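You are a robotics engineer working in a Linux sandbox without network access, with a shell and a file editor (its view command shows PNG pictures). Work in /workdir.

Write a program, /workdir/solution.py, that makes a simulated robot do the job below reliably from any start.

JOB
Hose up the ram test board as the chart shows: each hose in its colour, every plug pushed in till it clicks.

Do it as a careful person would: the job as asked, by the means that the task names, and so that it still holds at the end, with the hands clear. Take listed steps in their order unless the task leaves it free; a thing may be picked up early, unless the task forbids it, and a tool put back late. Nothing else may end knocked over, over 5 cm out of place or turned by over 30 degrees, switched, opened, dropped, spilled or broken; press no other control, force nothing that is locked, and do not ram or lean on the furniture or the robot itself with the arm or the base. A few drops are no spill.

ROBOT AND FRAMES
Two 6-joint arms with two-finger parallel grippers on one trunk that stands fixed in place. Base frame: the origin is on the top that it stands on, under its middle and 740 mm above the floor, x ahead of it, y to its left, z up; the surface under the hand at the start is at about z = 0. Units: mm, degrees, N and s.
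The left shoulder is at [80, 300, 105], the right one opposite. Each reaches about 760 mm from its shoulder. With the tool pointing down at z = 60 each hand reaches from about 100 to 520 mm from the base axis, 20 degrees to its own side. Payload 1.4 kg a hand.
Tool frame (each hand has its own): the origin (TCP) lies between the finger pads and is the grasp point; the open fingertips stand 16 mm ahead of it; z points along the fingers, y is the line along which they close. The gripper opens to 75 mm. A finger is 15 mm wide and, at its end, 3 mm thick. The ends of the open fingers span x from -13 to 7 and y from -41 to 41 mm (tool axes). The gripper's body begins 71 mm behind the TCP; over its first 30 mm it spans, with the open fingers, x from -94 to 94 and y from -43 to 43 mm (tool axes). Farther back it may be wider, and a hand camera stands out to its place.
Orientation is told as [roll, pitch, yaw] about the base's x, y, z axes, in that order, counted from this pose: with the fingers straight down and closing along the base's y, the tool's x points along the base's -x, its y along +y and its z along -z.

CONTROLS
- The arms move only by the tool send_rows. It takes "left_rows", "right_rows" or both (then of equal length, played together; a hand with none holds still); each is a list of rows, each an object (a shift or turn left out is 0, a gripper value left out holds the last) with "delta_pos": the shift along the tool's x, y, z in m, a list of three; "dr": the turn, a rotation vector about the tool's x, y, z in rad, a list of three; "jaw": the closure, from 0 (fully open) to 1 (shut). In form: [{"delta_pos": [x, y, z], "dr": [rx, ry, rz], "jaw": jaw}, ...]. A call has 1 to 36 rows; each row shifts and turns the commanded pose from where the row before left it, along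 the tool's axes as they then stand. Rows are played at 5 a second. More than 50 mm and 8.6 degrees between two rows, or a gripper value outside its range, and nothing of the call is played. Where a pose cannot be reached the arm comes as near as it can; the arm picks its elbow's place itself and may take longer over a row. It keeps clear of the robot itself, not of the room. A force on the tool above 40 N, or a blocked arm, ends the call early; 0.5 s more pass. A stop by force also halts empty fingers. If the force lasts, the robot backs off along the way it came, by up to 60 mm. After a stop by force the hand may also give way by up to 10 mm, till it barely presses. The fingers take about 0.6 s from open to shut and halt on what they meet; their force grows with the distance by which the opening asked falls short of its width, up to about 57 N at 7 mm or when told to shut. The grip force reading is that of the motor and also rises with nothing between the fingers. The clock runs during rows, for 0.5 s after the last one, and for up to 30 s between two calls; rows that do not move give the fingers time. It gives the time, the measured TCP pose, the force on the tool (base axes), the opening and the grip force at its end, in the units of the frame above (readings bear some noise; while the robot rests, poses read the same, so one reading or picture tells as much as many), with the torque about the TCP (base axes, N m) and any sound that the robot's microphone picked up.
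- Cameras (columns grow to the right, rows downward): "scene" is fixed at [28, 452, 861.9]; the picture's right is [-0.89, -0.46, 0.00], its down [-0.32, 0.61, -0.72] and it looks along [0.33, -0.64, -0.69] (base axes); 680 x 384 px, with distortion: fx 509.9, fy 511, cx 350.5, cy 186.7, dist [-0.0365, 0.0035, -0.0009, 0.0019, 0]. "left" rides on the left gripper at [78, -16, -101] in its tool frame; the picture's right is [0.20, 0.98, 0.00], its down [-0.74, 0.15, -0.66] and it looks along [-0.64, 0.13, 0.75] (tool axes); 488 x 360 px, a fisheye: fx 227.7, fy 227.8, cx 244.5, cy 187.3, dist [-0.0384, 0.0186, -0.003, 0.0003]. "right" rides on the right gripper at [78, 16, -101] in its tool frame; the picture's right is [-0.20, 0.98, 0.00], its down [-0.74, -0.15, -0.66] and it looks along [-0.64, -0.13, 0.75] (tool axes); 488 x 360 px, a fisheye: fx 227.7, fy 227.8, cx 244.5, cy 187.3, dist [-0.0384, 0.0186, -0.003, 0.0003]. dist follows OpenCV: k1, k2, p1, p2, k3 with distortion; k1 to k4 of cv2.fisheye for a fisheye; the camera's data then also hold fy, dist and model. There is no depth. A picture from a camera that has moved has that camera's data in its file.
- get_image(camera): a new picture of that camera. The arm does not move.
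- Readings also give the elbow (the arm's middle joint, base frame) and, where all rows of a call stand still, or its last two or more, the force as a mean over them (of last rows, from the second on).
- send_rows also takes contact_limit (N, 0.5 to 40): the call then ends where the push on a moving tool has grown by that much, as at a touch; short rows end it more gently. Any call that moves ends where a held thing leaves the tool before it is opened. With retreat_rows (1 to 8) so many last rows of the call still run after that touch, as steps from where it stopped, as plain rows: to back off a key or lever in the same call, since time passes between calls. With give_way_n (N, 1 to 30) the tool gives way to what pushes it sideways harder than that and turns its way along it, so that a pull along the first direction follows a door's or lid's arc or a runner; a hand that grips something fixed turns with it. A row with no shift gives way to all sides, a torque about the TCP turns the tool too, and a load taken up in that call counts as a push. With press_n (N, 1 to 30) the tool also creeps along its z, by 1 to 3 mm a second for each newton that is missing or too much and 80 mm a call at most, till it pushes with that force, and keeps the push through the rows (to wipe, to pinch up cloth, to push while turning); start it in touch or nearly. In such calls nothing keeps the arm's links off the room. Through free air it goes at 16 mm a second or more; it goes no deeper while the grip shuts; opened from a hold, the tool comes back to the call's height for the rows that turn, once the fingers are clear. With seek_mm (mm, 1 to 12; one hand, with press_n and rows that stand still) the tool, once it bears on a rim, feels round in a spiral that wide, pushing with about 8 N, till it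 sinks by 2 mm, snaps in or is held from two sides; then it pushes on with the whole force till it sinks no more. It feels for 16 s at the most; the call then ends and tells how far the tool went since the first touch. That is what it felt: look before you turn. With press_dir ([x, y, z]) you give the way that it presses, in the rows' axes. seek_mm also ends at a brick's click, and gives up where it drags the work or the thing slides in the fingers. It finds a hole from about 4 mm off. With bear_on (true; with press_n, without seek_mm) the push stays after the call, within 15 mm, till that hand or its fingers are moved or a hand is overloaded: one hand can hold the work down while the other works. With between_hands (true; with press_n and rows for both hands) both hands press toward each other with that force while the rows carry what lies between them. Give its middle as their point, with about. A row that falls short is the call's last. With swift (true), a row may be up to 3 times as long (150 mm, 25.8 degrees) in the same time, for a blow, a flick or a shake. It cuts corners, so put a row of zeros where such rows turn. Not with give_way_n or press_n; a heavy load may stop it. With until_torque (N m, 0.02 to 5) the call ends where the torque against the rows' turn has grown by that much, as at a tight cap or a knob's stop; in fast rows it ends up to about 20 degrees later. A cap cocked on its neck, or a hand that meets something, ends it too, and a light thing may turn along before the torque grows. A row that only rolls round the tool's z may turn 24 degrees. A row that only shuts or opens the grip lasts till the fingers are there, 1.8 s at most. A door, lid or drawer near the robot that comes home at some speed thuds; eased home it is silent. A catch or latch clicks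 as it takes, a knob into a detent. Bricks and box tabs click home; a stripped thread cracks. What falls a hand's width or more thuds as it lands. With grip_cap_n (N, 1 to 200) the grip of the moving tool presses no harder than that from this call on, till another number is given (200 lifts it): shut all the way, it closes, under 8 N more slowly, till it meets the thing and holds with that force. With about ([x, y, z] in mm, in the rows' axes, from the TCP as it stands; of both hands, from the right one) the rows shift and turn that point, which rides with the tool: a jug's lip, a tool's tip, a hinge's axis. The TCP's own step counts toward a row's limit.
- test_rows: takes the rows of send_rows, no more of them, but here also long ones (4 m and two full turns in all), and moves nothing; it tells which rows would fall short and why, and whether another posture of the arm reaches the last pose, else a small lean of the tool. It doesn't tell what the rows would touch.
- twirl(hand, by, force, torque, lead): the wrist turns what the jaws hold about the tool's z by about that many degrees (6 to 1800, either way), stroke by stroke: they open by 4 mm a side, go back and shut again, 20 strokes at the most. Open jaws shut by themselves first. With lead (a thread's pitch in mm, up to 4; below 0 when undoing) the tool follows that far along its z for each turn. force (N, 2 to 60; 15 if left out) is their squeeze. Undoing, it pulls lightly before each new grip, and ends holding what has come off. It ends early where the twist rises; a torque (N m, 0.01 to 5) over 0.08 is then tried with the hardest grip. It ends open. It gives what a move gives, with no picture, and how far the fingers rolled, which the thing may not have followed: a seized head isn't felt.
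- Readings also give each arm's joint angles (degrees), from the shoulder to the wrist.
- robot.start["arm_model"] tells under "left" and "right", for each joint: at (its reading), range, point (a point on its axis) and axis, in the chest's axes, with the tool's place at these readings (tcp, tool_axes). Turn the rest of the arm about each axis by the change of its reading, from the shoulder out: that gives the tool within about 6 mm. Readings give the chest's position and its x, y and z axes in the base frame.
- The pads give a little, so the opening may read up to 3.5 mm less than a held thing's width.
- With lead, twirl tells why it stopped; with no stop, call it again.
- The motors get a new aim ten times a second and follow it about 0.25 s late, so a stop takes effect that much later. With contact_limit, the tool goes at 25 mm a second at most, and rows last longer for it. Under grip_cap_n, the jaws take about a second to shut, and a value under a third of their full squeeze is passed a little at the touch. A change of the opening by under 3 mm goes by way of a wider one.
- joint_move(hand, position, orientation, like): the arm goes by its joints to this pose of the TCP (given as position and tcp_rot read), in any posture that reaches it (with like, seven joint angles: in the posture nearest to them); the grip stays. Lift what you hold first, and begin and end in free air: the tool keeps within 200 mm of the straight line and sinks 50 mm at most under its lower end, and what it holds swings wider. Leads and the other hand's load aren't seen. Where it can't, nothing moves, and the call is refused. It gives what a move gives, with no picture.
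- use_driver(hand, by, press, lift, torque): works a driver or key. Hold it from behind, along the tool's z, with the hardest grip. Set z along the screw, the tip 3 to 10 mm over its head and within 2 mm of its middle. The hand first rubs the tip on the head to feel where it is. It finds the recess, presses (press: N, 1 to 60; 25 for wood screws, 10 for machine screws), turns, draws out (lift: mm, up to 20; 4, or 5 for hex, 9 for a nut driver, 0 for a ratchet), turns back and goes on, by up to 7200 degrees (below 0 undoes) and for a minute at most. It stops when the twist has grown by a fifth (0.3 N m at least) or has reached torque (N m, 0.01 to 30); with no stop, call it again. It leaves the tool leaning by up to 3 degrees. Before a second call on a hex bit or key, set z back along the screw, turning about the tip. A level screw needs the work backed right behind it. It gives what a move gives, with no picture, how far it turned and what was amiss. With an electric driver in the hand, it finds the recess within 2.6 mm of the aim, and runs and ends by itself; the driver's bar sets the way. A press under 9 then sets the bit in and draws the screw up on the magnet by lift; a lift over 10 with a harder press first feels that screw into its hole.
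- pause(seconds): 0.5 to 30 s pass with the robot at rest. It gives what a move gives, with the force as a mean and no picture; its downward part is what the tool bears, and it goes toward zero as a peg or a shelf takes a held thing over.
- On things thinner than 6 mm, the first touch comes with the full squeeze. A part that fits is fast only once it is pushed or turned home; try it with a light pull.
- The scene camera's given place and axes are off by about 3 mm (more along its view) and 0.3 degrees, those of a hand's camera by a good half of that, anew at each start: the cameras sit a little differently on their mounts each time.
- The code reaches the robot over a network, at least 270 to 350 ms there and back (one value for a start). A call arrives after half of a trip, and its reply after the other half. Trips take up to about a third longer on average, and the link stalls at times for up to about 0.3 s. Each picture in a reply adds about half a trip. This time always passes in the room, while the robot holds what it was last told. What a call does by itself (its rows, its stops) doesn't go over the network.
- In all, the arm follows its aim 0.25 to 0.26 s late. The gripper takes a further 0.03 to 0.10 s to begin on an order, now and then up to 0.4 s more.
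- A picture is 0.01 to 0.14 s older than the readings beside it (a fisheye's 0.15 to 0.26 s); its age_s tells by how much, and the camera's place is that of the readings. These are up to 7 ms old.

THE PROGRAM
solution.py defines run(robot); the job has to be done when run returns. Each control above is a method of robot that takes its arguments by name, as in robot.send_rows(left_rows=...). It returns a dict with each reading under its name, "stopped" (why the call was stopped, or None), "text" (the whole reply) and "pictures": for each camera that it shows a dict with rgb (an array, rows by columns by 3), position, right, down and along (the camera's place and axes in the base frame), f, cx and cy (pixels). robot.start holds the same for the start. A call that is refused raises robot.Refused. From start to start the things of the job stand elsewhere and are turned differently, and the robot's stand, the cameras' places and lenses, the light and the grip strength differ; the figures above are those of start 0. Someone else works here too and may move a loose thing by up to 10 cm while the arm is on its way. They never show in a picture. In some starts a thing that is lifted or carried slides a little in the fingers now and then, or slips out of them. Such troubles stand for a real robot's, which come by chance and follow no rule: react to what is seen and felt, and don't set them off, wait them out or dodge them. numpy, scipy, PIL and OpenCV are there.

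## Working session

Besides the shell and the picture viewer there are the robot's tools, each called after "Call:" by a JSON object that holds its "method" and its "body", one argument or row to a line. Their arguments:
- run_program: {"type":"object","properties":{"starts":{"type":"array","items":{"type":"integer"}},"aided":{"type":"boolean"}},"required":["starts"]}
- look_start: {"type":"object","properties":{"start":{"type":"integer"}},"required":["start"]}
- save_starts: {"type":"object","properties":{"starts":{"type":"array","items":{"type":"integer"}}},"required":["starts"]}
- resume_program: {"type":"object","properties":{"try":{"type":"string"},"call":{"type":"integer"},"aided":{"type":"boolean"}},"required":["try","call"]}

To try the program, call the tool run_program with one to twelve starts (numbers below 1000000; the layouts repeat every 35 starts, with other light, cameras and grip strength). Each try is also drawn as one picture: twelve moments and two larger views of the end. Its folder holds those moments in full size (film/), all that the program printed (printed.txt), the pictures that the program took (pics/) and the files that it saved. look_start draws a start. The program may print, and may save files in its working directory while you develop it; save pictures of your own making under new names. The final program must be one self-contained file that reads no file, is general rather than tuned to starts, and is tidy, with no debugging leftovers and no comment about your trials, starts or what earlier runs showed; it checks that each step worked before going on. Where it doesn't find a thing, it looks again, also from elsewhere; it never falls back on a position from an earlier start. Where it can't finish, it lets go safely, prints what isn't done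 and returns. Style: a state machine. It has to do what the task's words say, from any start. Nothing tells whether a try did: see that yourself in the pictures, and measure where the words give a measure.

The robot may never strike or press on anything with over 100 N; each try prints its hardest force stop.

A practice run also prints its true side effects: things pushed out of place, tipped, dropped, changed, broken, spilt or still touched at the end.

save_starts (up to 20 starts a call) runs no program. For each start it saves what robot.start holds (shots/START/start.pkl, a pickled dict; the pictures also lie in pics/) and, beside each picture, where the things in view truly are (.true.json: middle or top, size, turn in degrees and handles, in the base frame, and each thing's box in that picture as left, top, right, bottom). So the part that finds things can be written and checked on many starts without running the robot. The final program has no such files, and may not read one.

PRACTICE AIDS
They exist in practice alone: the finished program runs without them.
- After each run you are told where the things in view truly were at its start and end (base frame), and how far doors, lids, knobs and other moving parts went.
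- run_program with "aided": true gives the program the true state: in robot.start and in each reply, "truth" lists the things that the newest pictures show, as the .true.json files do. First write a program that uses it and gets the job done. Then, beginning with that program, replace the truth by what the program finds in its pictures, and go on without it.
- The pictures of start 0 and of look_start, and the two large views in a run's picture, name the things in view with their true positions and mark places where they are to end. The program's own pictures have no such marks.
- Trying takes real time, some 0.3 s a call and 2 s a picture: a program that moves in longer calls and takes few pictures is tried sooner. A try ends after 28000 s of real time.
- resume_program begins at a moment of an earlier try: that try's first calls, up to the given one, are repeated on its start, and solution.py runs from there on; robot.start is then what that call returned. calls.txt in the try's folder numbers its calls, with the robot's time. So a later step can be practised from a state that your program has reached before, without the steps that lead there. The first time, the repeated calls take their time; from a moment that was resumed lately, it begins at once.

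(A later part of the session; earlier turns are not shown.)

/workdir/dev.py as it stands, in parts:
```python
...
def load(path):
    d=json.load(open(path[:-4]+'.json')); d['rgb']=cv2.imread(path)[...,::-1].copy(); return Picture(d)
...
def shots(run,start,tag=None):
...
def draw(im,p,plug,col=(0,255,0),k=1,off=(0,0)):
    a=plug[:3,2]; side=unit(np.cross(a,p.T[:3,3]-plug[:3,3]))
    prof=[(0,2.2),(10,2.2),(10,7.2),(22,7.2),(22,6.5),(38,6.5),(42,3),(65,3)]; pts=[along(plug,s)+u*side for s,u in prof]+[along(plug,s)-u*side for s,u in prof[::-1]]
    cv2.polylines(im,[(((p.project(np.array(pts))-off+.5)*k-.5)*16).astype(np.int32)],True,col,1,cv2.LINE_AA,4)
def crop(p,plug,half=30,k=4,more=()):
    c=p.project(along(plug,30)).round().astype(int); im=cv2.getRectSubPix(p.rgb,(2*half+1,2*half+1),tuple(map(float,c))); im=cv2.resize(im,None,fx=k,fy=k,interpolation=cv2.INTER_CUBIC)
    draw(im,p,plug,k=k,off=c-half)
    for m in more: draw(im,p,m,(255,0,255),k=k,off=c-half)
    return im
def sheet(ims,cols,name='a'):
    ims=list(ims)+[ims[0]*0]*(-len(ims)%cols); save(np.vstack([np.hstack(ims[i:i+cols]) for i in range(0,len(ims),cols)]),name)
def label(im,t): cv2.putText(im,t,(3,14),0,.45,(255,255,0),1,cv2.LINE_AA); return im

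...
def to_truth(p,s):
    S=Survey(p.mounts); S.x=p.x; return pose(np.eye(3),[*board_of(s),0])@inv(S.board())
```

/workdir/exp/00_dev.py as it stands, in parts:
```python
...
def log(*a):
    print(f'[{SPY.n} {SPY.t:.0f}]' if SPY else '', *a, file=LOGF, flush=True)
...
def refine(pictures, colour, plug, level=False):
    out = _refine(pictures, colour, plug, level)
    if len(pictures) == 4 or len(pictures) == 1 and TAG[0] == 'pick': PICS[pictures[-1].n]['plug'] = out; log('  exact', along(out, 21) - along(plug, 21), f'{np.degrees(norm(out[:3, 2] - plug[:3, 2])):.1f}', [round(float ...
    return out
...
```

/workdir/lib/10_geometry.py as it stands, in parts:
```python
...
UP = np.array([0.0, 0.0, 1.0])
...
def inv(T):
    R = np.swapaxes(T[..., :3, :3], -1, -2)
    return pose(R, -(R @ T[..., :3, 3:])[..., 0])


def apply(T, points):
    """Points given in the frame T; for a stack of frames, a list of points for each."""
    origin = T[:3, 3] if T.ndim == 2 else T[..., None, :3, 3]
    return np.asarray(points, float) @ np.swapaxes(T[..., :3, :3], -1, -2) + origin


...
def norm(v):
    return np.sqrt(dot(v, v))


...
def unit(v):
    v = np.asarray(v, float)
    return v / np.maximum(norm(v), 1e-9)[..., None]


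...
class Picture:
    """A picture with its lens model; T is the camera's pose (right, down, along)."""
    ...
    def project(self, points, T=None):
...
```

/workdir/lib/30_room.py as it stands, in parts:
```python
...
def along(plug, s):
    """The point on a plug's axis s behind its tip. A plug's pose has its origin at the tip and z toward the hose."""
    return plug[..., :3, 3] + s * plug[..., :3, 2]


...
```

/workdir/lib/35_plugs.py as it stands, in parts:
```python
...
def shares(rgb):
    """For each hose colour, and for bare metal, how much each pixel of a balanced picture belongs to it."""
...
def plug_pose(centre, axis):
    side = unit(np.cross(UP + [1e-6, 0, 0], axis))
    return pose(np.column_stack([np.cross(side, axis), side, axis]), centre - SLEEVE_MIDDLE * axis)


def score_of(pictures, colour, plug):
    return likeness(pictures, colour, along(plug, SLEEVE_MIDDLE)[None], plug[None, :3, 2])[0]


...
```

```bash
cd /workdir; ls runs/013_start43/film; python3 - <<'E'
import pickle,numpy as np
np.set_printoptions(precision=1,suppress=True,linewidth=200)
D=pickle.load(open('/workdir/runs/013_start43/dq.pkl','rb'))
for i,(h,q,a,f,m) in enumerate(D):
    if np.abs(a-q).max()>2.5: print(i,h,q,a-q,f)
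E
```

```text
00_0s.png
01_31s.png
02_60s.png
03_94s.png
04_122s.png
05_170s.png
06_221s.png
07_314s.png
08_403s.png
09_508s.png
10_635s.png
11_755s.png
51 right [ 73.5 -33.8 156.7  11.3 136.6  37.6] [ 0.3 -1.8 -0.9  0.7  2.6  0. ] [1.0, -0.5, 5.6]
52 right [ 63.7 -30.9 148.8  20.7 119.5  29.2] [ 1.  -2.7 -0.6  3.8  4.3  2.3] [1.0, -0.3, 6.6]
53 right [ 62.3 -32.4 148.5  23.2 117.   28.3] [ 0.8 -3.8 -0.7  3.7  5.8  1.9] [1.9, 2.4, 5.0]
54 right [ 60.7 -33.5 148.1  25.4 115.   26.8] [ 0.8 -3.8 -1.1  2.7  6.6  1.9] [0.7, 0.5, 2.3]
56 right [ 62.4 -35.6 150.3  25.4 119.6  30.4] [-0.1 -0.  -0.2 -3.8  1.6  0.5] [-0.2, 0.2, 8.1]
57 right [ 61.3 -33.4 148.6  25.3 118.8  29.1] [-0.1 -0.  -0.9 -3.9  1.6  1. ] [-3.5, -1.7, 7.6]
58 right [ 61.1 -31.3 147.5  25.4 118.1  29.4] [-0.2 -0.9 -1.6 -3.5  2.1  0.4] [-0.1, 0.2, 2.1]
82 right [-34.3 -39.8 100.4  67.6  88.2  85. ] [-4.2 -0.3 -0.3 -0.9 -3.9 -1.5] [-0.8, -0.8, -2.0]
83 right [ 10.6 -35.1  99.7  67.3  87.4  24.4] [-2.6 -0.8 -0.5 -0.7 -2.  -1.7] [0.2, -0.7, -1.1]
95 left [ 82.4  19.9  89.3  34.5 134.9  41. ] [ 2.9  0.7 -0.7 -4.3 -2.5 -2.5] [5.1, 8.2, -1.0]
96 right [ 28.1  -9.3 117.2  35.5  52.9 -35.8] [-1.   0.5 -0.8 -4.6  1.6  1.2] [-5.2, -6.8, 1.5]
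97 right [ 28.1  -7.2 129.9  17.   49.  -35.4] [-1.   2.  -0.1 -2.9  5.5  0.8] [-7.2, -11.3, 7.7]
98 right [ 27.8  -5.7 131.5  14.   47.9 -35.3] [-0.6  1.4 -0.4 -2.4  6.7  0.8] [-8.5, -10.9, 5.9]
99 right [ 25.6  -2.5 129.6  15.   44.4 -38. ] [-1.   1.6 -0.5 -3.2  8.5  0.9] [-11.1, -11.0, 6.9]
100 right [ 24.   -0.5 128.3  15.8  42.2 -39.9] [-1.2  1.7 -0.5 -3.5  9.5  1.1] [-9.8, -11.0, 9.8]
107 right [ 28.9   0.7 126.8  16.   58.  -33.1] [-1.  -3.2 -1.6  2.6 -3.2 -0.2] [1.7, 6.5, -4.3]
108 right [ 28.4  -0.6 124.8  23.1  58.9 -32.1] [-0.4 -2.7 -1.4 -1.9 -4.1 -1.1] [-0.7, 0.5, 1.3]
110 right [ 28.4  -5.6 131.9  15.9  60.  -36.1] [ 0.2 -0.2 -0.4 -3.  -2.  -0.1] [-3.3, -3.1, 7.4]
111 right [ 29.1  -4.1 129.5  18.   61.3 -35.1] [ 0.4 -0.8 -0.8 -3.8 -2.7 -0.3] [-1.8, -2.0, 6.5]
112 right [ 29.7  -3.1 127.7  19.7  62.4 -34.8] [ 0.5 -1.3 -1.2 -4.1 -3.3  0.1] [-2.6, -2.7, 3.4]
114 right [ 24.4  -5.5 135.9   8.2  52.1 -33.7] [ 1.1  0.2 -0.9 -2.6 -0.9  0.3] [-2.8, -3.8, 8.7]
115 right [ 25.4  -4.  133.7   9.7  53.  -32.8] [ 1.4 -0.6 -1.1 -3.2 -0.9  0.6] [-3.7, -3.3, 7.4]
116 right [ 26.4  -3.4 132.2  11.4  54.5 -31.9] [ 1.  -1.1 -1.4 -3.6 -2.   0.3] [-1.1, -4.7, 6.1]
118 right [ 29.2  -1.5 125.6  23.   60.9 -33.4] [ 0.7 -0.6 -0.3 -3.2 -1.2 -2. ] [-0.9, -5.1, 11.3]
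119 right [ 29.9   0.5 122.9  25.   61.5 -32.7] [ 0.7 -1.3 -0.8 -3.7 -1.3 -2. ] [-1.8, -5.1, 10.9]
120 right [ 30.5   1.8 121.1  26.6  62.2 -32.3] [ 0.5 -1.9 -1.6 -3.7 -1.7 -2. ] [-2.4, -4.8, 7.9]
122 right [ 28.6  -5.3 118.1  35.3  58.2 -34.2] [-1.5 -3.5 -1.7 -4.4 -3.7 -0.4] [-0.5, 1.4, -1.7]
123 left [ 78.   13.9  78.4  42.5 118.5  45.8] [ 4.  -4.1  1.2 -8.1 -0.5 -2.4] [-0.5, 0.2, -2.2]
124 right [ 16.1 -13.6 122.2  23.8  63.6 -31.2] [-2.2 -3.   0.9 -8.  -4.4  2.1] [1.0, 1.4, -0.1]
125 left [ 37.9 -19.4  79.9  60.3  89.5  38.7] [ -1.4  -7.1  10.3 -10.7  -7.9   1.1] [0.3, 0.0, 0.7]
126 right [ 52.3 -20.3 108.8  12.1 114.   14.8] [-0.3 -6.5  2.7 -7.8 -0.9 -1.5] [0.4, 0.9, -1.3]
127 left [ 27.  -27.3  93.8  71.8  43.3  16.1] [ -1.1  -5.5   8.9 -11.2  -9.7  -0.3] [-0.3, -1.4, -1.3]
128 right [ 67.7   2.6 122.5   3.8 109.1  15.3] [-0.8 -2.6  0.6 -5.8  0.8 -4.5] [-0.5, -0.9, 2.5]
129 right [ 67.7   3.  122.5   4.2 109.1  15.3] [-0.8 -3.   0.6 -6.2  0.8 -4.5] [-0.1, 0.0, 0.5]
130 right [ 71.6  -3.7 123.3  20.3 109.3  21.6] [-0.7 -4.3  1.5 -6.6  2.2 -4.1] [1.0, 1.1, 0.2]
131 right [-22.5 -25.2 114.5  60.7 103.1   1.3] [ -5.2  -0.9   3.2  -5.9 -10.6  -0.9] [0.4, 0.4, -1.0]
132 left [58.3 -3.6 57.8 82.4 88.2 82.4] [  2.1  -8.6  11.1 -11.2  -3.2  -1.2] [1.8, 0.0, -0.2]
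133 right [47.3 -7.7 85.9 63.9 74.4  4.8] [-1.  -6.9  2.9 -4.8 -0.7 -1.8] [0.4, 0.2, 0.8]
134 right [  7.5   9.9  97.6  75.7  23.4 -57.6] [-1.5 -0.2 -4.   3.2 -5.5 -6.9] [-2.0, 0.2, 0.4]
135 right [ 42.5  11.9  73.6  71.8  57.5 -41. ] [-0.8 -5.5  0.1 -3.1 -0.8 -1.8] [-1.2, -1.6, -0.8]
136 right [55.  -7.3 97.8 54.5 87.  27.6] [-0.1 -5.7  1.9 -5.2  0.8 -2.2] [-0.4, -0.4, 0.8]
137 right [ 56.6  -7.9 109.1  40.7  76.7   7.4] [-0.5 -4.9  0.8 -4.2  0.8 -2.6] [1.4, 0.0, 0.2]
```

View /workdir/runs/013_start43/film.png

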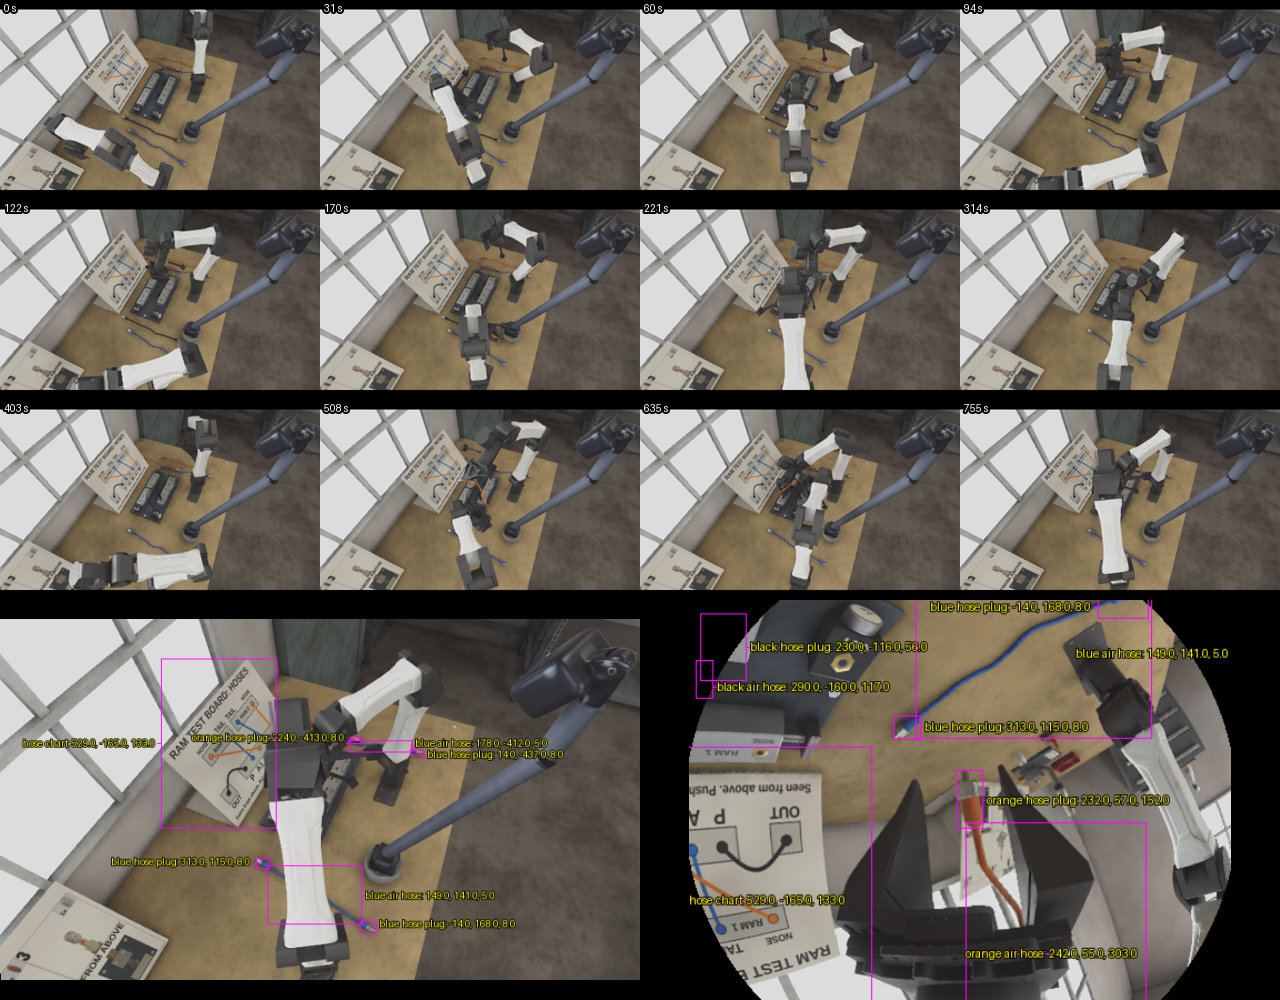

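```bash
cd /workdir; for s in 35 39 40 41 42 44 45 47 51 56 64; do echo "== $s"; grep -E "SETBACK|press.*SNAP|press.*no " runs/013_start$s/log.txt | sed -E 's/ line .*//; s/ hd .*//' | awk '{printf "%s | ", $0}' | cut -c1-700 | sed 's/  */ /g'; echo; done
```

```text
== 35
[75 270] press right P SNAP | [84 311] press left OUT no | [89 339] press left OUT no | [94 372] press left OUT no | [99 402] press left OUT no | [104 431] press left OUT no | [109 460] press left OUT no | [111 464] SETBACK plug_second the plug does not go into OUT | [128 514] SETBACK pick the fingers did not shut on the plug alone | [163 640] SETBACK pick the black plug is not where it was expected | [178 690] SETBACK pick the fingers did not shut on the plug alone | [190 735] SETBACK pick the black plug is not where it was expected | 

== 39
[80 282] press right P SNAP | [89 328] press left OUT no | [94 356] press left OUT no | [94 356] SETBACK plug_second the plug has slid through the left hand | [106 392] SETBACK pick the black plug is not where it was expected | [141 500] SETBACK search no black plug is to be seen within reach | [151 533] SETBACK search no black plug is to be seen within reach | [168 596] SETBACK pick the black plug is not where it was expected | [174 611] SETBACK search no black plug is to be seen within reach | 

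== 40
[53 183] SETBACK pick the black plug is not where it was expected | [65 232] SETBACK pick the plug cannot be reached | [71 254] SETBACK pick the plug cannot be reached | [73 258] SETBACK search no black plug is to be seen within reach | [90 317] SETBACK search no black plug is to be seen within reach | [115 411] SETBACK pick the black plug is not where it was expected | 

== 41
[79 293] press right P no | [84 323] press right P no | [89 353] press right P no | [94 382] press right P no | [99 399] press right P SNAP | [107 430] press left OUT no | [112 454] press left OUT no | [116 477] press left OUT no | [121 498] press left OUT no | [126 520] press left OUT no | [131 551] press left OUT no | [133 555] SETBACK plug_second the plug does not go into OUT | [143 582] SETBACK pick the black plug has moved | [153 616] SETBACK pick the black plug has moved | [173 687] SETBACK pick the black plug has moved | [183 724] SETBACK pick the black plug has moved | 

== 42
[65 236] SETBACK show the black plug is not where it was expected | [90 355] press right P no | [91 357] SETBACK plug_first a move was cut short | [92 360] SETBACK plug_first a move was cut short | [93 362] SETBACK plug_first a move was cut short | [94 365] SETBACK plug_first a move was cut short | [95 368] SETBACK plug_first a move was cut short | [101 383] SETBACK finish a move was cut short | 

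== 44
[83 296] press right P no | [88 326] press right P no | [93 354] press right P no | [98 382] press right P no | [103 408] press right P no | [107 436] press right P no | [109 441] SETBACK plug_first the plug does not go into P | [123 493] SETBACK show the black plug is not where it was expected | [141 566] SETBACK hand_over the black plug is not where it was expected | [152 606] SETBACK show the black plug is not where it was expected | [163 648] SETBACK show the black plug is not where it was expected | [174 690] SETBACK show the black plug is not where it was expected | 

== 45
[71 240] SETBACK show the black plug is not where it was expected | [97 355] press right P no | [102 385] press right P no | [107 413] press right P no | [112 442] press right P no | [117 470] press right P no | [122 499] press right P no | [124 502] SETBACK plug_first the plug does not go into P | [129 520] SETBACK show a move was cut short | [154 620] press right P no | [158 643] press right P no | [163 673] press right P no | [168 703] press right P no | [173 732] press right P no | [178 762] press right P no | 

== 47
[67 232] SETBACK show the black plug is not where it was expected | [114 431] press right P no | [119 461] press right P no | [124 490] press right P no | [129 519] press right P no | [134 544] press right P no | [138 571] press right P no | [140 576] SETBACK plug_first the plug does not go into P | [154 626] SETBACK show the black plug is not where it was expected | 

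== 51
[52 189] SETBACK pick the plug cannot be reached | [93 342] press right P no | [98 371] press right P no | [103 400] press right P SNAP | [111 445] press left OUT no | [116 475] press left OUT no | [121 505] press left OUT no | [126 525] press left OUT no | [131 559] press left OUT no | [136 589] press left OUT no | [138 592] SETBACK plug_second the plug does not go into OUT | [150 629] SETBACK pick the black plug is not where it was expected | [160 662] SETBACK pick the black plug is not where it was expected | [168 684] SETBACK pick the black plug has moved | [176 713] SETBACK pick the black plug has moved | 

== 56
[76 265] press right P SNAP | [85 298] press left OUT no | [90 318] press left OUT no | [95 337] press left OUT no | [100 363] press left OUT SNAP | [153 550] SETBACK hand_over the fingers did not shut on the plug alone | [164 597] SETBACK show the orange plug is not where it was expected | 

== 64
[73 262] SETBACK show the black plug is not where it was expected | [123 469] press right P no | [128 498] press right P SNAP | [136 537] press left OUT no | [138 540] SETBACK plug_second a move was cut short | [144 575] press left OUT no | [149 605] press left OUT no | [154 635] press left OUT no | [159 664] press left OUT no | [164 686] press left OUT SNAP | [173 718] SETBACK pick a move was cut short | 
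```

```bash
cd /workdir; for s in 42 45 47 64; do echo "== $s"; awk '/STATE pick/{p=1} /STATE plug_first/{exit} p' runs/013_start$s/log.txt | grep -v -E "exact|inspect" | cut -c1-170 | head -14; done; echo == 56; sed -n '/\[10[0-9] .*STATE pick/,$p' runs/013_start56/log.txt | grep -v exact | cut -c1-170 | head -30
```

```text
== 42
[42 145] STATE pick ('black', 'OUT', 'P') [] 
[47 167]   found [141.9 113.7   3.7] off [-2.1  2.1 -3.8] hd 1 tilt 88 scores [0.81, 0.79] truth black [-3.9  0.3  3.3] tilt 90 yaw -90.0
[52 185]   take left op 15.1 hd 1 slant 58 at [-3.7  0.  10. ] tipz -2.6 crowd 0.95
[54 194] STATE show ('black', 'OUT', 'P') ['left'] 
[65 236]   lost; truth [([49, -17, 74], 47, 6), ([160, 59, 257], -160, 18)]
[65 236] STATE show ('black', 'OUT', 'P') ['left'] 
[72 268]   found [ 86.  -52.6 122.8] off [-20.   39.7  12.5] hd -5 tilt 5 scores [0.51, 0.74] truth black [-7.   3.6 -1.8] tilt 6 yaw 19.0
[72 268]   held [232.5 -25.3 293.6] x_z -0.20 rise 65 drift [  0.3 -45.7  11.9]
[72 268] STATE hand_over ('black', 'OUT', 'P') ['left'] 
[79 302]   found [104.4 -55.5 132.5] off [ 0.2  1.  -2.6] hd 42 tilt 5 scores [0.78, 0.79] truth black [-6.4  3.5 -0.5] tilt 6 yaw 36.0
[79 302]   held [237.3  12.3 305. ] x_z -0.20 rise 66 drift [  0.7 -45.8  10.1]
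[84 318]   take right op 14.9 hd 42 slant 56 at [-4.9  0.   7.6] tipz 124.0 crowd 0.34
[84 318]   twist 1 holder at [237.2  12.2 305.2] rise 66 hd -162
== 45
[48 158] STATE pick ('black', 'OUT', 'P') [] 
[52 170]   found [351.8 240.5   5.9] off [-2.3  1.1 -1.6] hd 21 tilt 94 scores [0.84, 0.85] truth black [-4.8 -5.5  1.1] tilt 92 yaw -72.0
[58 188]   take left op 14.7 hd 21 slant 64 at [-5.8  0.  10.9] tipz -0.0 crowd 0.80
[60 196] STATE show ('black', 'OUT', 'P') ['left'] 
[71 240]   lost; truth [([185, 130, 276], -139, 22), ([212, 3, 88], 167, 4)]
[71 240] STATE show ('black', 'OUT', 'P') ['left'] 
[78 270]   found [223.9 -65.4 106.6] off [28.7 -9.5 29. ] hd -144 tilt 45 scores [0.46, 0.73] truth black [ 17.1  17.4 -23.6] tilt 4 yaw 168.0
[78 270]   held [210.4  88.8 270.9] x_z -0.40 rise 60 drift [-3.  40.9 34.3]
[78 270] STATE hand_over ('black', 'OUT', 'P') ['left'] 
[84 291]   found [256.5 -47.7  86.8] off [ 21.1   9.1 -26.5] hd 131 tilt 8 scores [0.64, 0.71] truth black [-9.5 -3.3 -0.8] tilt 5 yaw 170.0
[84 291]   held [210.4  88.7 271.1] x_z -0.40 rise 60 drift [-11.9  63.1   8.5]
[91 314]   take right op 14.8 hd -263 slant 56 at [-4.3  0.   6.9] tipz 77.6 crowd 0.43
[91 314]   twist 3 holder at [210.6  88.1 271.8] rise 60 hd -111
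== 47
[43 143] STATE pick ('black', 'OUT', 'P') [] 
[47 155]   found [182.4 176.8   7.2] off [-1.3 -3.4 -0.3] hd 24 tilt 95 scores [0.9, 0.92] truth black [-6.4  4.2 -0.2] tilt 92 yaw -65.0
[54 180]   take left op 12.3 hd -156 slant -88 at [-5.4  0.  11.4] tipz 2.4 crowd 0.14
[56 188] STATE show ('black', 'OUT', 'P') ['left'] 
[67 232]   lost; truth [([101, -10, 62], 6, 2), ([177, -4, 375], 7, 137)]
[67 232] STATE show ('black', 'OUT', 'P') ['left'] 
[74 260]   found [190.6 -11.9  83.2] off [-23.9  17.9  -4.6] hd 106 tilt 0 scores [0.51, 0.8] truth black [-1.6  6.9 -1.2] tilt 2 yaw 33.0
[74 260]   held [264.   38.6 411.4] x_z -0.34 rise -48 drift [ -3.3 -30.   -4.8]
[74 260] STATE hand_over ('black', 'OUT', 'P') ['left'] 
[78 273]   found [189.3  -7.7  82.4] off [-1.5  4.7 -0.9] hd -110 tilt 8 scores [0.62, 0.58] truth black [-0.3  2.7  0.6] tilt 2 yaw 33.0
[78 273]   held [263.9  38.5 412. ] x_z -0.34 rise -48 drift [ -9.5 -34.   -6. ]
[84 293]   take right op 13.4 hd 70 slant 56 at [-6.9  0.   6.5] tipz 72.2 crowd 0.34
[84 293]   twist 0 holder at [263.8  38.8 412.4] rise -48 hd -150
[84 293] STATE let_go ('black', 'OUT', 'P') ['left', 'right'] 
== 64
[51 182] STATE pick ('black', 'OUT', 'P') [] 
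[55 193]   found [304.5 195.1   7.7] off [ 2.7 -7.5  0.2] hd 159 tilt 91 scores [0.71, 0.8] truth black [-9.5  8.9  0.3] tilt 87 yaw -108.0
[57 200] look left pick 5 [239.  -25.7  -1.8] [-0.5 -0.1 -0.5  0.2  1.9 -0.2] lag [-0.2  0.1  0.  -0.   0.  -0.2]
[60 211]   take left op 15.0 hd -19 slant -72 at [-1.7  0.   9.5] tipz -1.5 crowd 1.47
[62 219] STATE show ('black', 'OUT', 'P') ['left'] 
[73 262]   lost; truth [([82, -11, 117], -136, 3), ([214, -29, 376], -96, 85)]
[73 262] STATE show ('black', 'OUT', 'P') ['left'] 
[80 292]   found [ 90.8 -36.3  71.3] off [-12.5  31.7   1.1] hd -34 tilt 4 scores [0.49, 0.75] truth black [-4.8  1.3 -0.3] tilt 2 yaw -122.0
[80 292]   held [233.5 -62.5 353. ] x_z -0.56 rise -9 drift [ 10.9 -33.2   0.4]
[80 292] STATE hand_over ('black', 'OUT', 'P') ['left'] 
[87 326]   found [104.5 -54.  110.1] off [-1.1 -0.5 -2.8] hd -65 tilt 7 scores [0.82, 0.7] truth black [-3.5 -1.   0.9] tilt 2 yaw -101.0
[87 326]   held [250.  -31.1 394.6] x_z -0.57 rise -9 drift [ 12.  -35.5  -2.2]
[94 353]   take right op 13.8 hd -245 slant 56 at [-5.8  0.   6.7] tipz 99.6 crowd 0.50
[94 353]   twist 0 holder at [249.6 -29.5 395.3] rise -10 hd -172
== 56
```

```bash
cd /workdir; cat > hw.py <<'E'
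from dev import *
# pictures of calls lo-hi with the true plugs of a colour circled:  run colour start:lo-hi ...
run,colour=int(sys.argv[1]),sys.argv[2]; ims=[]
for a in sys.argv[3:]:
    s,r=a.split(':'); s=int(s); lo,hi=map(int,r.split('-'))
    for p in shots(run,s):
        if lo<=p.n<=hi:
            im=p.rgb.copy(); M=inv(to_truth(p,s))
            for t in p.truth:
                if t['name']==colour+' hose plug': cv2.circle(im,tuple(p.project(apply(M,np.array(t['centre']))).round().astype(int).tolist()),26,(255,0,255),1)
            if hasattr(p,'plug'): draw(im,p,p.plug)
            ims.append(label(cv2.resize(im[:280],None,fx=.8,fy=.8,interpolation=cv2.INTER_AREA),f'{s}:{p.n} {p.hand}'))
sheet(ims,4)
E
python3 hw.py 13 black 42:55-65 45:61-71 47:57-67 64:63-73; sed -n '/\[10[0-9] /,$p' runs/013_start56/log.txt | grep -v exact | cut -c1-170 | head -36
```

```text
[100 363]   press left OUT SNAP hd -37 crowd 0.00 from [-2.9  0.4  7.8] to [ 1.6 -1.1 -7.4] turned [  1.3 -13.2  -1.5] op 14.9 [[-3.8, 2.8, -8.7]] it sank and bears again
[114 401] STATE pick ('orange', 'B1', 'NOSE1') [] 
[115 408]   inspect right [ 452.7 -437.6    7.5] hd 148
[119 419]   found [ 454.5 -435.7    2.7] off [ 1.9  1.9 -4.8] hd 148 tilt 90 scores [0.93, 0.85] truth orang [11.5 21.7  4.3] tilt 90 yaw -118.0
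[126 444]   take right op 12.0 hd -31 slant -88 at [-2.9  0.  13.4] tipz 4.4 crowd 0.00
[129 456] STATE show ('orange', 'B1', 'NOSE1') ['right'] 
[131 468]   inspect left [123.7  -5.2 134.4] hd 0
[135 480]   found [101.3 -19.8 140.2] off [-22.4 -14.6   5.8] hd 8 tilt 4 scores [0.64, 0.54] truth orang [-13.3 -11.2  -7.2] tilt 6 yaw -2.0
[135 480]   held [246.1 -80.3 384.5] x_z -0.27 rise 10 drift [11.  25.6  5.7]
[135 480] STATE hand_over ('orange', 'B1', 'NOSE1') ['right'] 
[138 502]   inspect left [108.8 -16.2 140.6] hd 0
[144 523]   found [103.5 -28.6 130.1] off [ -5.3 -12.5 -10.5] hd -54 tilt 7 scores [0.65, 0.59] truth orang [-7.5  1.6  2.9] tilt 6 yaw -4.0
[144 523]   held [255.1 -79.2 385.3] x_z -0.27 rise 10 drift [11.4 38.4 -5.4]
[153 550]   take left op 40.2 hd -134 
[153 550]   SETBACK hand_over the fingers did not shut on the plug alone line [1344, 1545, 1232] ['take', 'take']
[153 550] STATE show ('orange', 'B1', 'NOSE1') ['right'] 
[156 568]   inspect left [154.8  21.9  81.3] hd 0
[164 597]   lost; truth [([119, -2, 81], 6, 6), ([167, -330, 7], -179, 90), ([259, -11, 340], 103, 88), ([495, -278, 7], -173, 91)]
[164 597]   SETBACK show the orange plug is not where it was expected line [1330, 1531, 1211] ['inspect', 'inspect']
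[164 597] STATE show ('orange', 'B1', 'NOSE1') ['right'] 
[167 614]   inspect left [124.5   9.6 120. ] hd 0
[171 626]   found [114.1  -1.  118.1] off [-10.5 -10.7  -2. ] hd 11 tilt 6 scores [0.62, 0.64] truth orang [-17.1 -16.   -5.1] tilt 6 yaw 15.0
[171 626]   held [248.  -33.9 400.5] x_z -0.18 rise -14 drift [ 7.  15.  -1.9]
[171 626] STATE hand_over ('orange', 'B1', 'NOSE1') ['right'] 
[174 648]   inspect left [197.4  34.7  95.3] hd 0
[178 660]   found [186.8  19.7  90.6] off [-10.6 -15.   -4.7] hd -55 tilt 10 scores [0.76, 0.7] truth orang [-9.8  4.3  1.4] tilt 6 yaw 5.0
[178 660]   held [324.9 -23.7 378.2] x_z -0.17 rise -14 drift [11.4 32.2 -6.2]
[184 678]   take left op 14.7 hd -120 slant 55 at [-5.9  0.   6.7] tipz 80.1 crowd 0.37
[184 678]   twist 0 holder at [325.2 -23.8 378.2] rise -14 hd 166
[184 678] STATE let_go ('orange', 'B1', 'NOSE1') ['left', 'right'] 
[188 694] STATE show ('orange', 'B1', 'NOSE1') ['left'] 
[191 710]   inspect right [253.6 -36.2 118.5] hd 0
[195 724]   found [198.  -36.7 125.6] off [-55.6  -0.5   7.1] hd 78 tilt 5 scores [0.5, 0.75] truth orang [-14.    5.7   0.4] tilt 5 yaw -164.0
[195 724]   held [ 139.6 -129.6  361. ] x_z -0.56 rise 21 drift [-44.3  31.4   5.8]
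[195 724] STATE hand_over ('orange', 'B1', 'NOSE1') ['left'] 
[195 724]   inspect right [195.9 -38.3 127. ] hd 0
```

View /workdir/view/a.png

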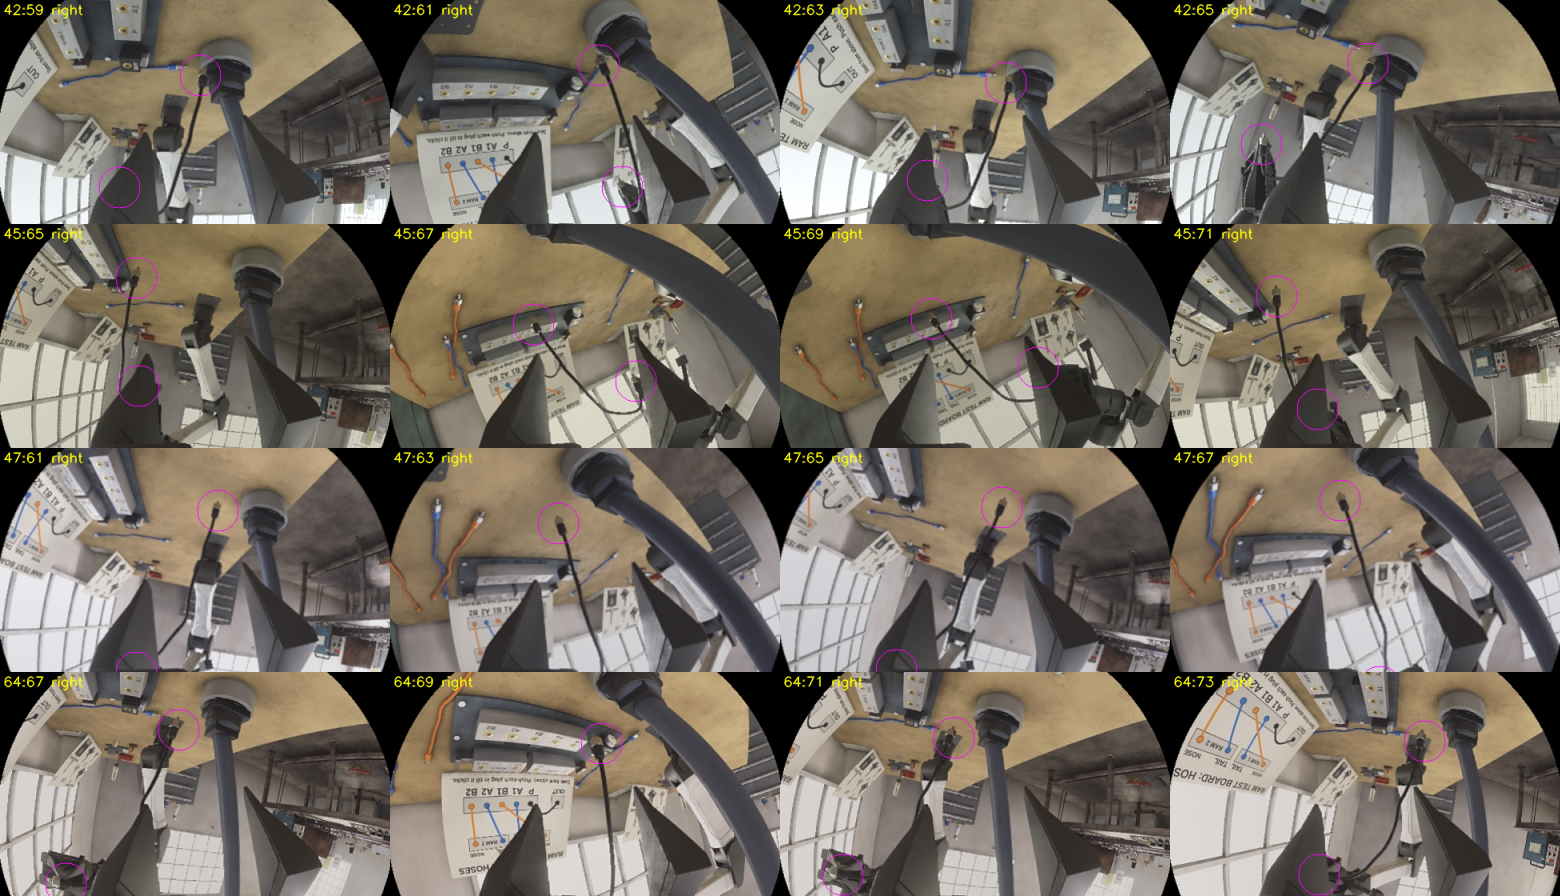

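```bash
cd /workdir; cat > q16.py <<'E'
from dev import *
run=int(sys.argv[1])
for d in sorted(glob.glob(f'runs/{run:03d}_*')):
    s=int(d.split('start')[1]); P=pickle.load(open(d+'/pics.pkl','rb')); out=[]; last=None
    for n,p in P.items():
        if p['tag'] in('show','hand_over'):
            c=[np.array(t['centre']) for t in p['truth'] if t['name'].endswith('plug') and 30<t['centre'][2]<200 and t['centre'][2]!=56]
            if not c: continue
            c=c[0]; out.append(f"{p['tag'][0]}{n}:"+(f"{c[0]:.0f},{c[1]:.0f},{c[2]:.0f}" if last is None or norm(c-last)>25 else '%+d%+d'%tuple((c-last)[:2]))); last=c
    print(s,' '.join(out)[:420])
E
python3 q16.py 13
```

```text
35 s59:252,-56,91 s61:+0+0 h63:+0+0 h65:+0+0 h67:+0+0
39 s58:305,-46,147 s60:+0+0 h65:233,-41,131 h67:+0+0 h69:+0+0
40 
41 s59:262,-41,85 s61:+0+0 h66:208,-47,74 h68:+2+2 h70:-1-1
42 s59:48,-17,76 s61:+0+0 s63:+1+0 s65:+0+0 s70:79,-49,121 s72:+0+0 h77:+19-3 h79:+0+0 h81:+0+0
43 s60:124,-52,119 s62:+0-1 h64:+1+0 h66:+0+0 h68:+0+0 s123:127,27,100 s125:-1+1 h127:-7+2 h129:+1+0 h131:+0+0 s178:233,57,152 s180:+0+0 h182:+0+0 h184:+0+0
44 s65:207,-73,146 s67:+0+0 h69:+0+0 h71:+0-1 h73:+1+0 s117:207,-31,80 s119:+0+0 s121:+0+0 s123:+0+0 s128:137,8,162 s130:+0+0 h135:252,-27,98 h137:+0+0 h139:+0-1 h141:+0+0 s146:148,-23,83 s148:+0+0 s150:+0+0 s152:+0+0 s157:188,-92,101 s159:+0+1 s161:+0+0 s163:+1-1 s168:315,-156,97 s170:+1+0 s172:+0+0 s174:+0+0
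45 s65:210,-1,93 s67:+2+5 s69:+0+0 s71:+0-1 s76:240,-47,83 s78:+1-1 h80:-1-1 h82:+7-2 h84:+0+0 h86:+0+0 s134:222,-42,91 s136:+0+0 h138:+1+0 h140:+0+0 h142:-1+0
47 s61:100,-10,63 s63:+1+0 s65:+0+0 s67:+0+0 s72:189,-5,82 s74:+0+0 h76:+0+0 h78:+0+0 h80:+0+0 s92:314,63,131 s94:-1+0 h99:207,27,150 h101:+0+0 h103:+0+0 s148:+6+16 s150:+0+0 s152:+0+0 s154:+0+0 s159:199,61,87 s161:+0+0 s163:+0+0 h165:+0+0 h167:+0+0 h169:+0+0 s182:232,32,92 s184:+0+0 h186:+0+0
51 s72:181,23,90 s74:+0+0 s76:+0+0 h78:+1+0 h80:+0+0 h82:+0+0
56 s59:212,14,146 s61:+0+1 h63:+1+1 h65:+0+0 h67:+0+0 s133:88,-31,133 s135:+0+0 h140:+7+4 h142:+2+0 h144:-1+0 h146:+1+0 s158:119,-2,81 s160:+0+0 s162:+0+0 s164:+0+0 s169:96,-17,113 s171:+1+0 h176:177,24,92 h178:+0+0 h180:+0+0 s193:187,-33,122 s195:-3+2 h197:+1+0 h199:+0+0
64 s67:82,-10,118 s69:+0+0 s71:+0+0 s73:+0-1 s78:86,-35,71 s80:+0+0 h85:101,-55,111 h87:+0+0 h89:+0+0 s102:381,210,90 s104:+0+0 h109:338,260,64 h111:+0+0 h113:+0+0
```

```bash
cd /workdir; cat > q17.py <<'E'
from dev import *
run,colour=int(sys.argv[1]),sys.argv[2]; ims=[]
for a in sys.argv[3:]:
    s,r=a.split(':'); s=int(s); lo,hi=map(int,r.split('-'))
    ps=[p for p in shots(run,s) if lo<=p.n<=hi]; M=inv(to_truth(ps[0],s))
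    c=apply(M,np.array(min([t['centre'] for t in ps[0].truth if t['name']==colour+' hose plug' and t['centre'][2]>30],key=lambda c:c[2])))
    g=plug_pose(c+10*UP,unit([.01,0,1])); single=[refine([p],colour,g) for p in ps]; joint=refine(ps,colour,g)
    print(s,'single',[round(float(score_of([p],colour,x)),2) for p,x in zip(ps,single)],'joint',[round(float(score_of([p],colour,joint)),2) for p in ps],along(joint,21)-c,'dist',[int(norm(p.T[:3,3]-c)) for p in ps],'ports',[p.ports for p in ps])
    for p,x in zip(ps,single):
        ims.append(label(crop(p,joint,24,4,[x]),f'{s}:{p.n}')); q=Picture.__new__(Picture); q.__dict__.update(p.__dict__); q.rgb=(np.dstack([p.shares[colour],p.shares['metal'],p.shares['metal']*0])*255).astype(np.uint8); ims.append(crop(q,joint,24,4))
sheet(ims,8)
E
python3 q17.py 13 black 42:55-65 45:61-71 47:57-67 64:63-73
```

```text
42 single [0.83, 0.75, 0.81, 0.84] joint [0.7, 0.53, 0.74, 0.69] [-4.3  -2.28  0.96] dist [296, 289, 326, 304] ports [5, 5, 6, 2]
45 single [0.61, 0.73, 0.67, 0.71] joint [0.46, 0.61, 0.54, 0.42] [ 4.27  7.35 -4.15] dist [324, 352, 366, 294] ports [2, 0, 0, 3]
47 single [0.65, 0.52, 0.56, 0.58] joint [0.36, 0.41, 0.38, 0.46] [ 2.96  4.41 -1.64] dist [354, 302, 328, 304] ports [0, 0, 0, 0]
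64 single [0.42, 0.74, 0.36, 0.33] joint [0.32, 0.67, 0.26, 0.31] [ 8.27 -3.86  0.84] dist [288, 247, 322, 330] ports [3, 4, 3, 5]
```

View /workdir/view/a.png

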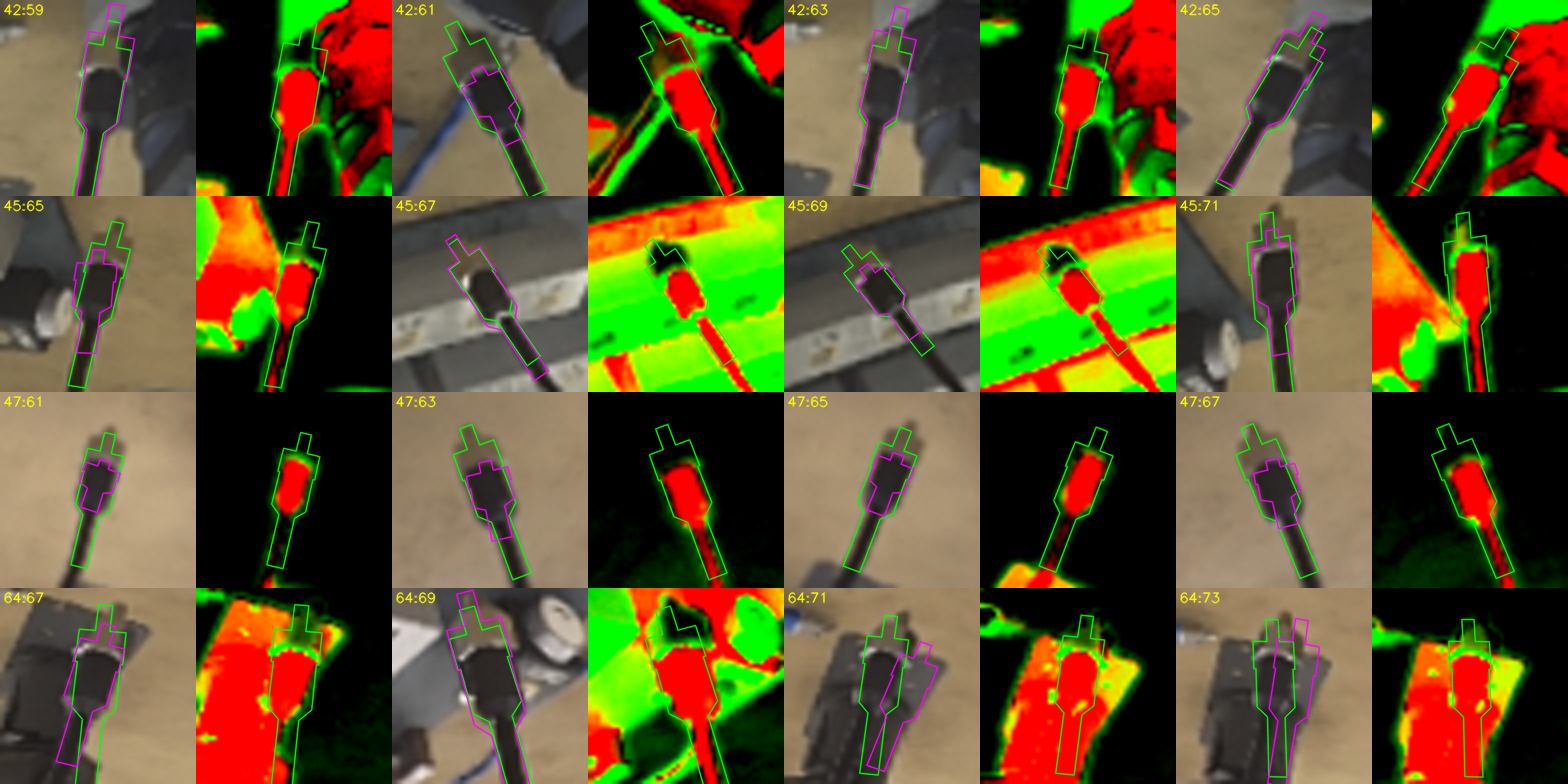

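```bash
cd /workdir; ls runs | tr '\n' ' '; cat > q18.py <<'E'
from dev import *
import re
# groups of pictures of one inspect call, with the guess and the truth
G=[]
for run in (12,13,15):
  for d in sorted(glob.glob(f'runs/{run:03d}_*')):
    s=int(d.split('start')[1]); L=open(d+'/log.txt').read().split('\n'); ps=shots(run,s); colour=None; tag=None
    for i,l in enumerate(L):
        m=re.match(r"\[(\d+) \d+\] STATE (\w+) \('(\w+)'.*\] ?(\w*)$",l)
        if m: tag,colour,anchor=m[2],m[3],m[4]
        m=re.match(r"\[(\d+) \d+\]   inspect (\w+) \[(.*)\] hd (-?\d+)",l)
        if m:
            end=[x for x in L[i+1:] if '  found' in x or '  lost' in x]
            if not end: continue
            hi=int(end[0][1:].split()[0]); g=[p for p in ps if int(m[1])<p.n<=hi]
            if len(g)<2: continue
            guess=np.array(m[3].split(),float); M=inv(to_truth(g[0],s)); T=[t for t in g[0].truth if t['name']==colour+' hose plug']
            if not T: continue
            t=min(T,key=lambda t:norm(apply(M,np.array(t['centre']))-guess)); c=apply(M,np.array(t['centre']))
            if norm(c-guess)>(150 if tag=='show' else 45): continue
            for p in g: p.shares=None
            G.append(dict(run=run,start=s,tag=tag,colour=colour,anchor=anchor,pics=[p.__dict__ for p in g],guess=guess,hd=int(m[4]),c=c,tilt=t['tilt'],ok='found' in end[0]))
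pickle.dump(G,open('groups.pkl','wb'))
import collections; print(collections.Counter((g['tag'],g['colour'],bool(g['anchor']),g['ok']) for g in G))
E
python3 q18.py
```

```text
003_start3 004_start3 005_start11 005_start13 005_start14 005_start3 006_start0 006_start25 006_start3 006_start31 007_start108 007_start143 007_start178 007_start3 007_start38 007_start73 008_start143 008_start3 008_start73 009_start3 009_start46 010_start0 010_start1 010_start28 010_start3 010_start4 010_start6 010_start7 010_start9 011_start3 012_start0 012_start16 012_start3 012_start4 012_start7 012_start9 013_start35 013_start39 013_start40 013_start41 013_start42 013_start43 013_start44 013_start45 013_start47 013_start51 013_start56 013_start64 014_start3 014_start44 014_start45 015_start44 015_start56 Counter({('pick', 'black', False, True): 22, ('show', 'black', False, True): 19, ('hand_over', 'black', False, True): 17, ('show', 'black', False, False): 9, ('pick', 'black', True, True): 8, ('show', 'orange', False, True): 5, ('hand_over', 'orange', False, True): 5, ('pick', 'orange', False, True): 4, ('pick', 'black', True, False): 1, ('show', 'orange', False, False): 1})
```

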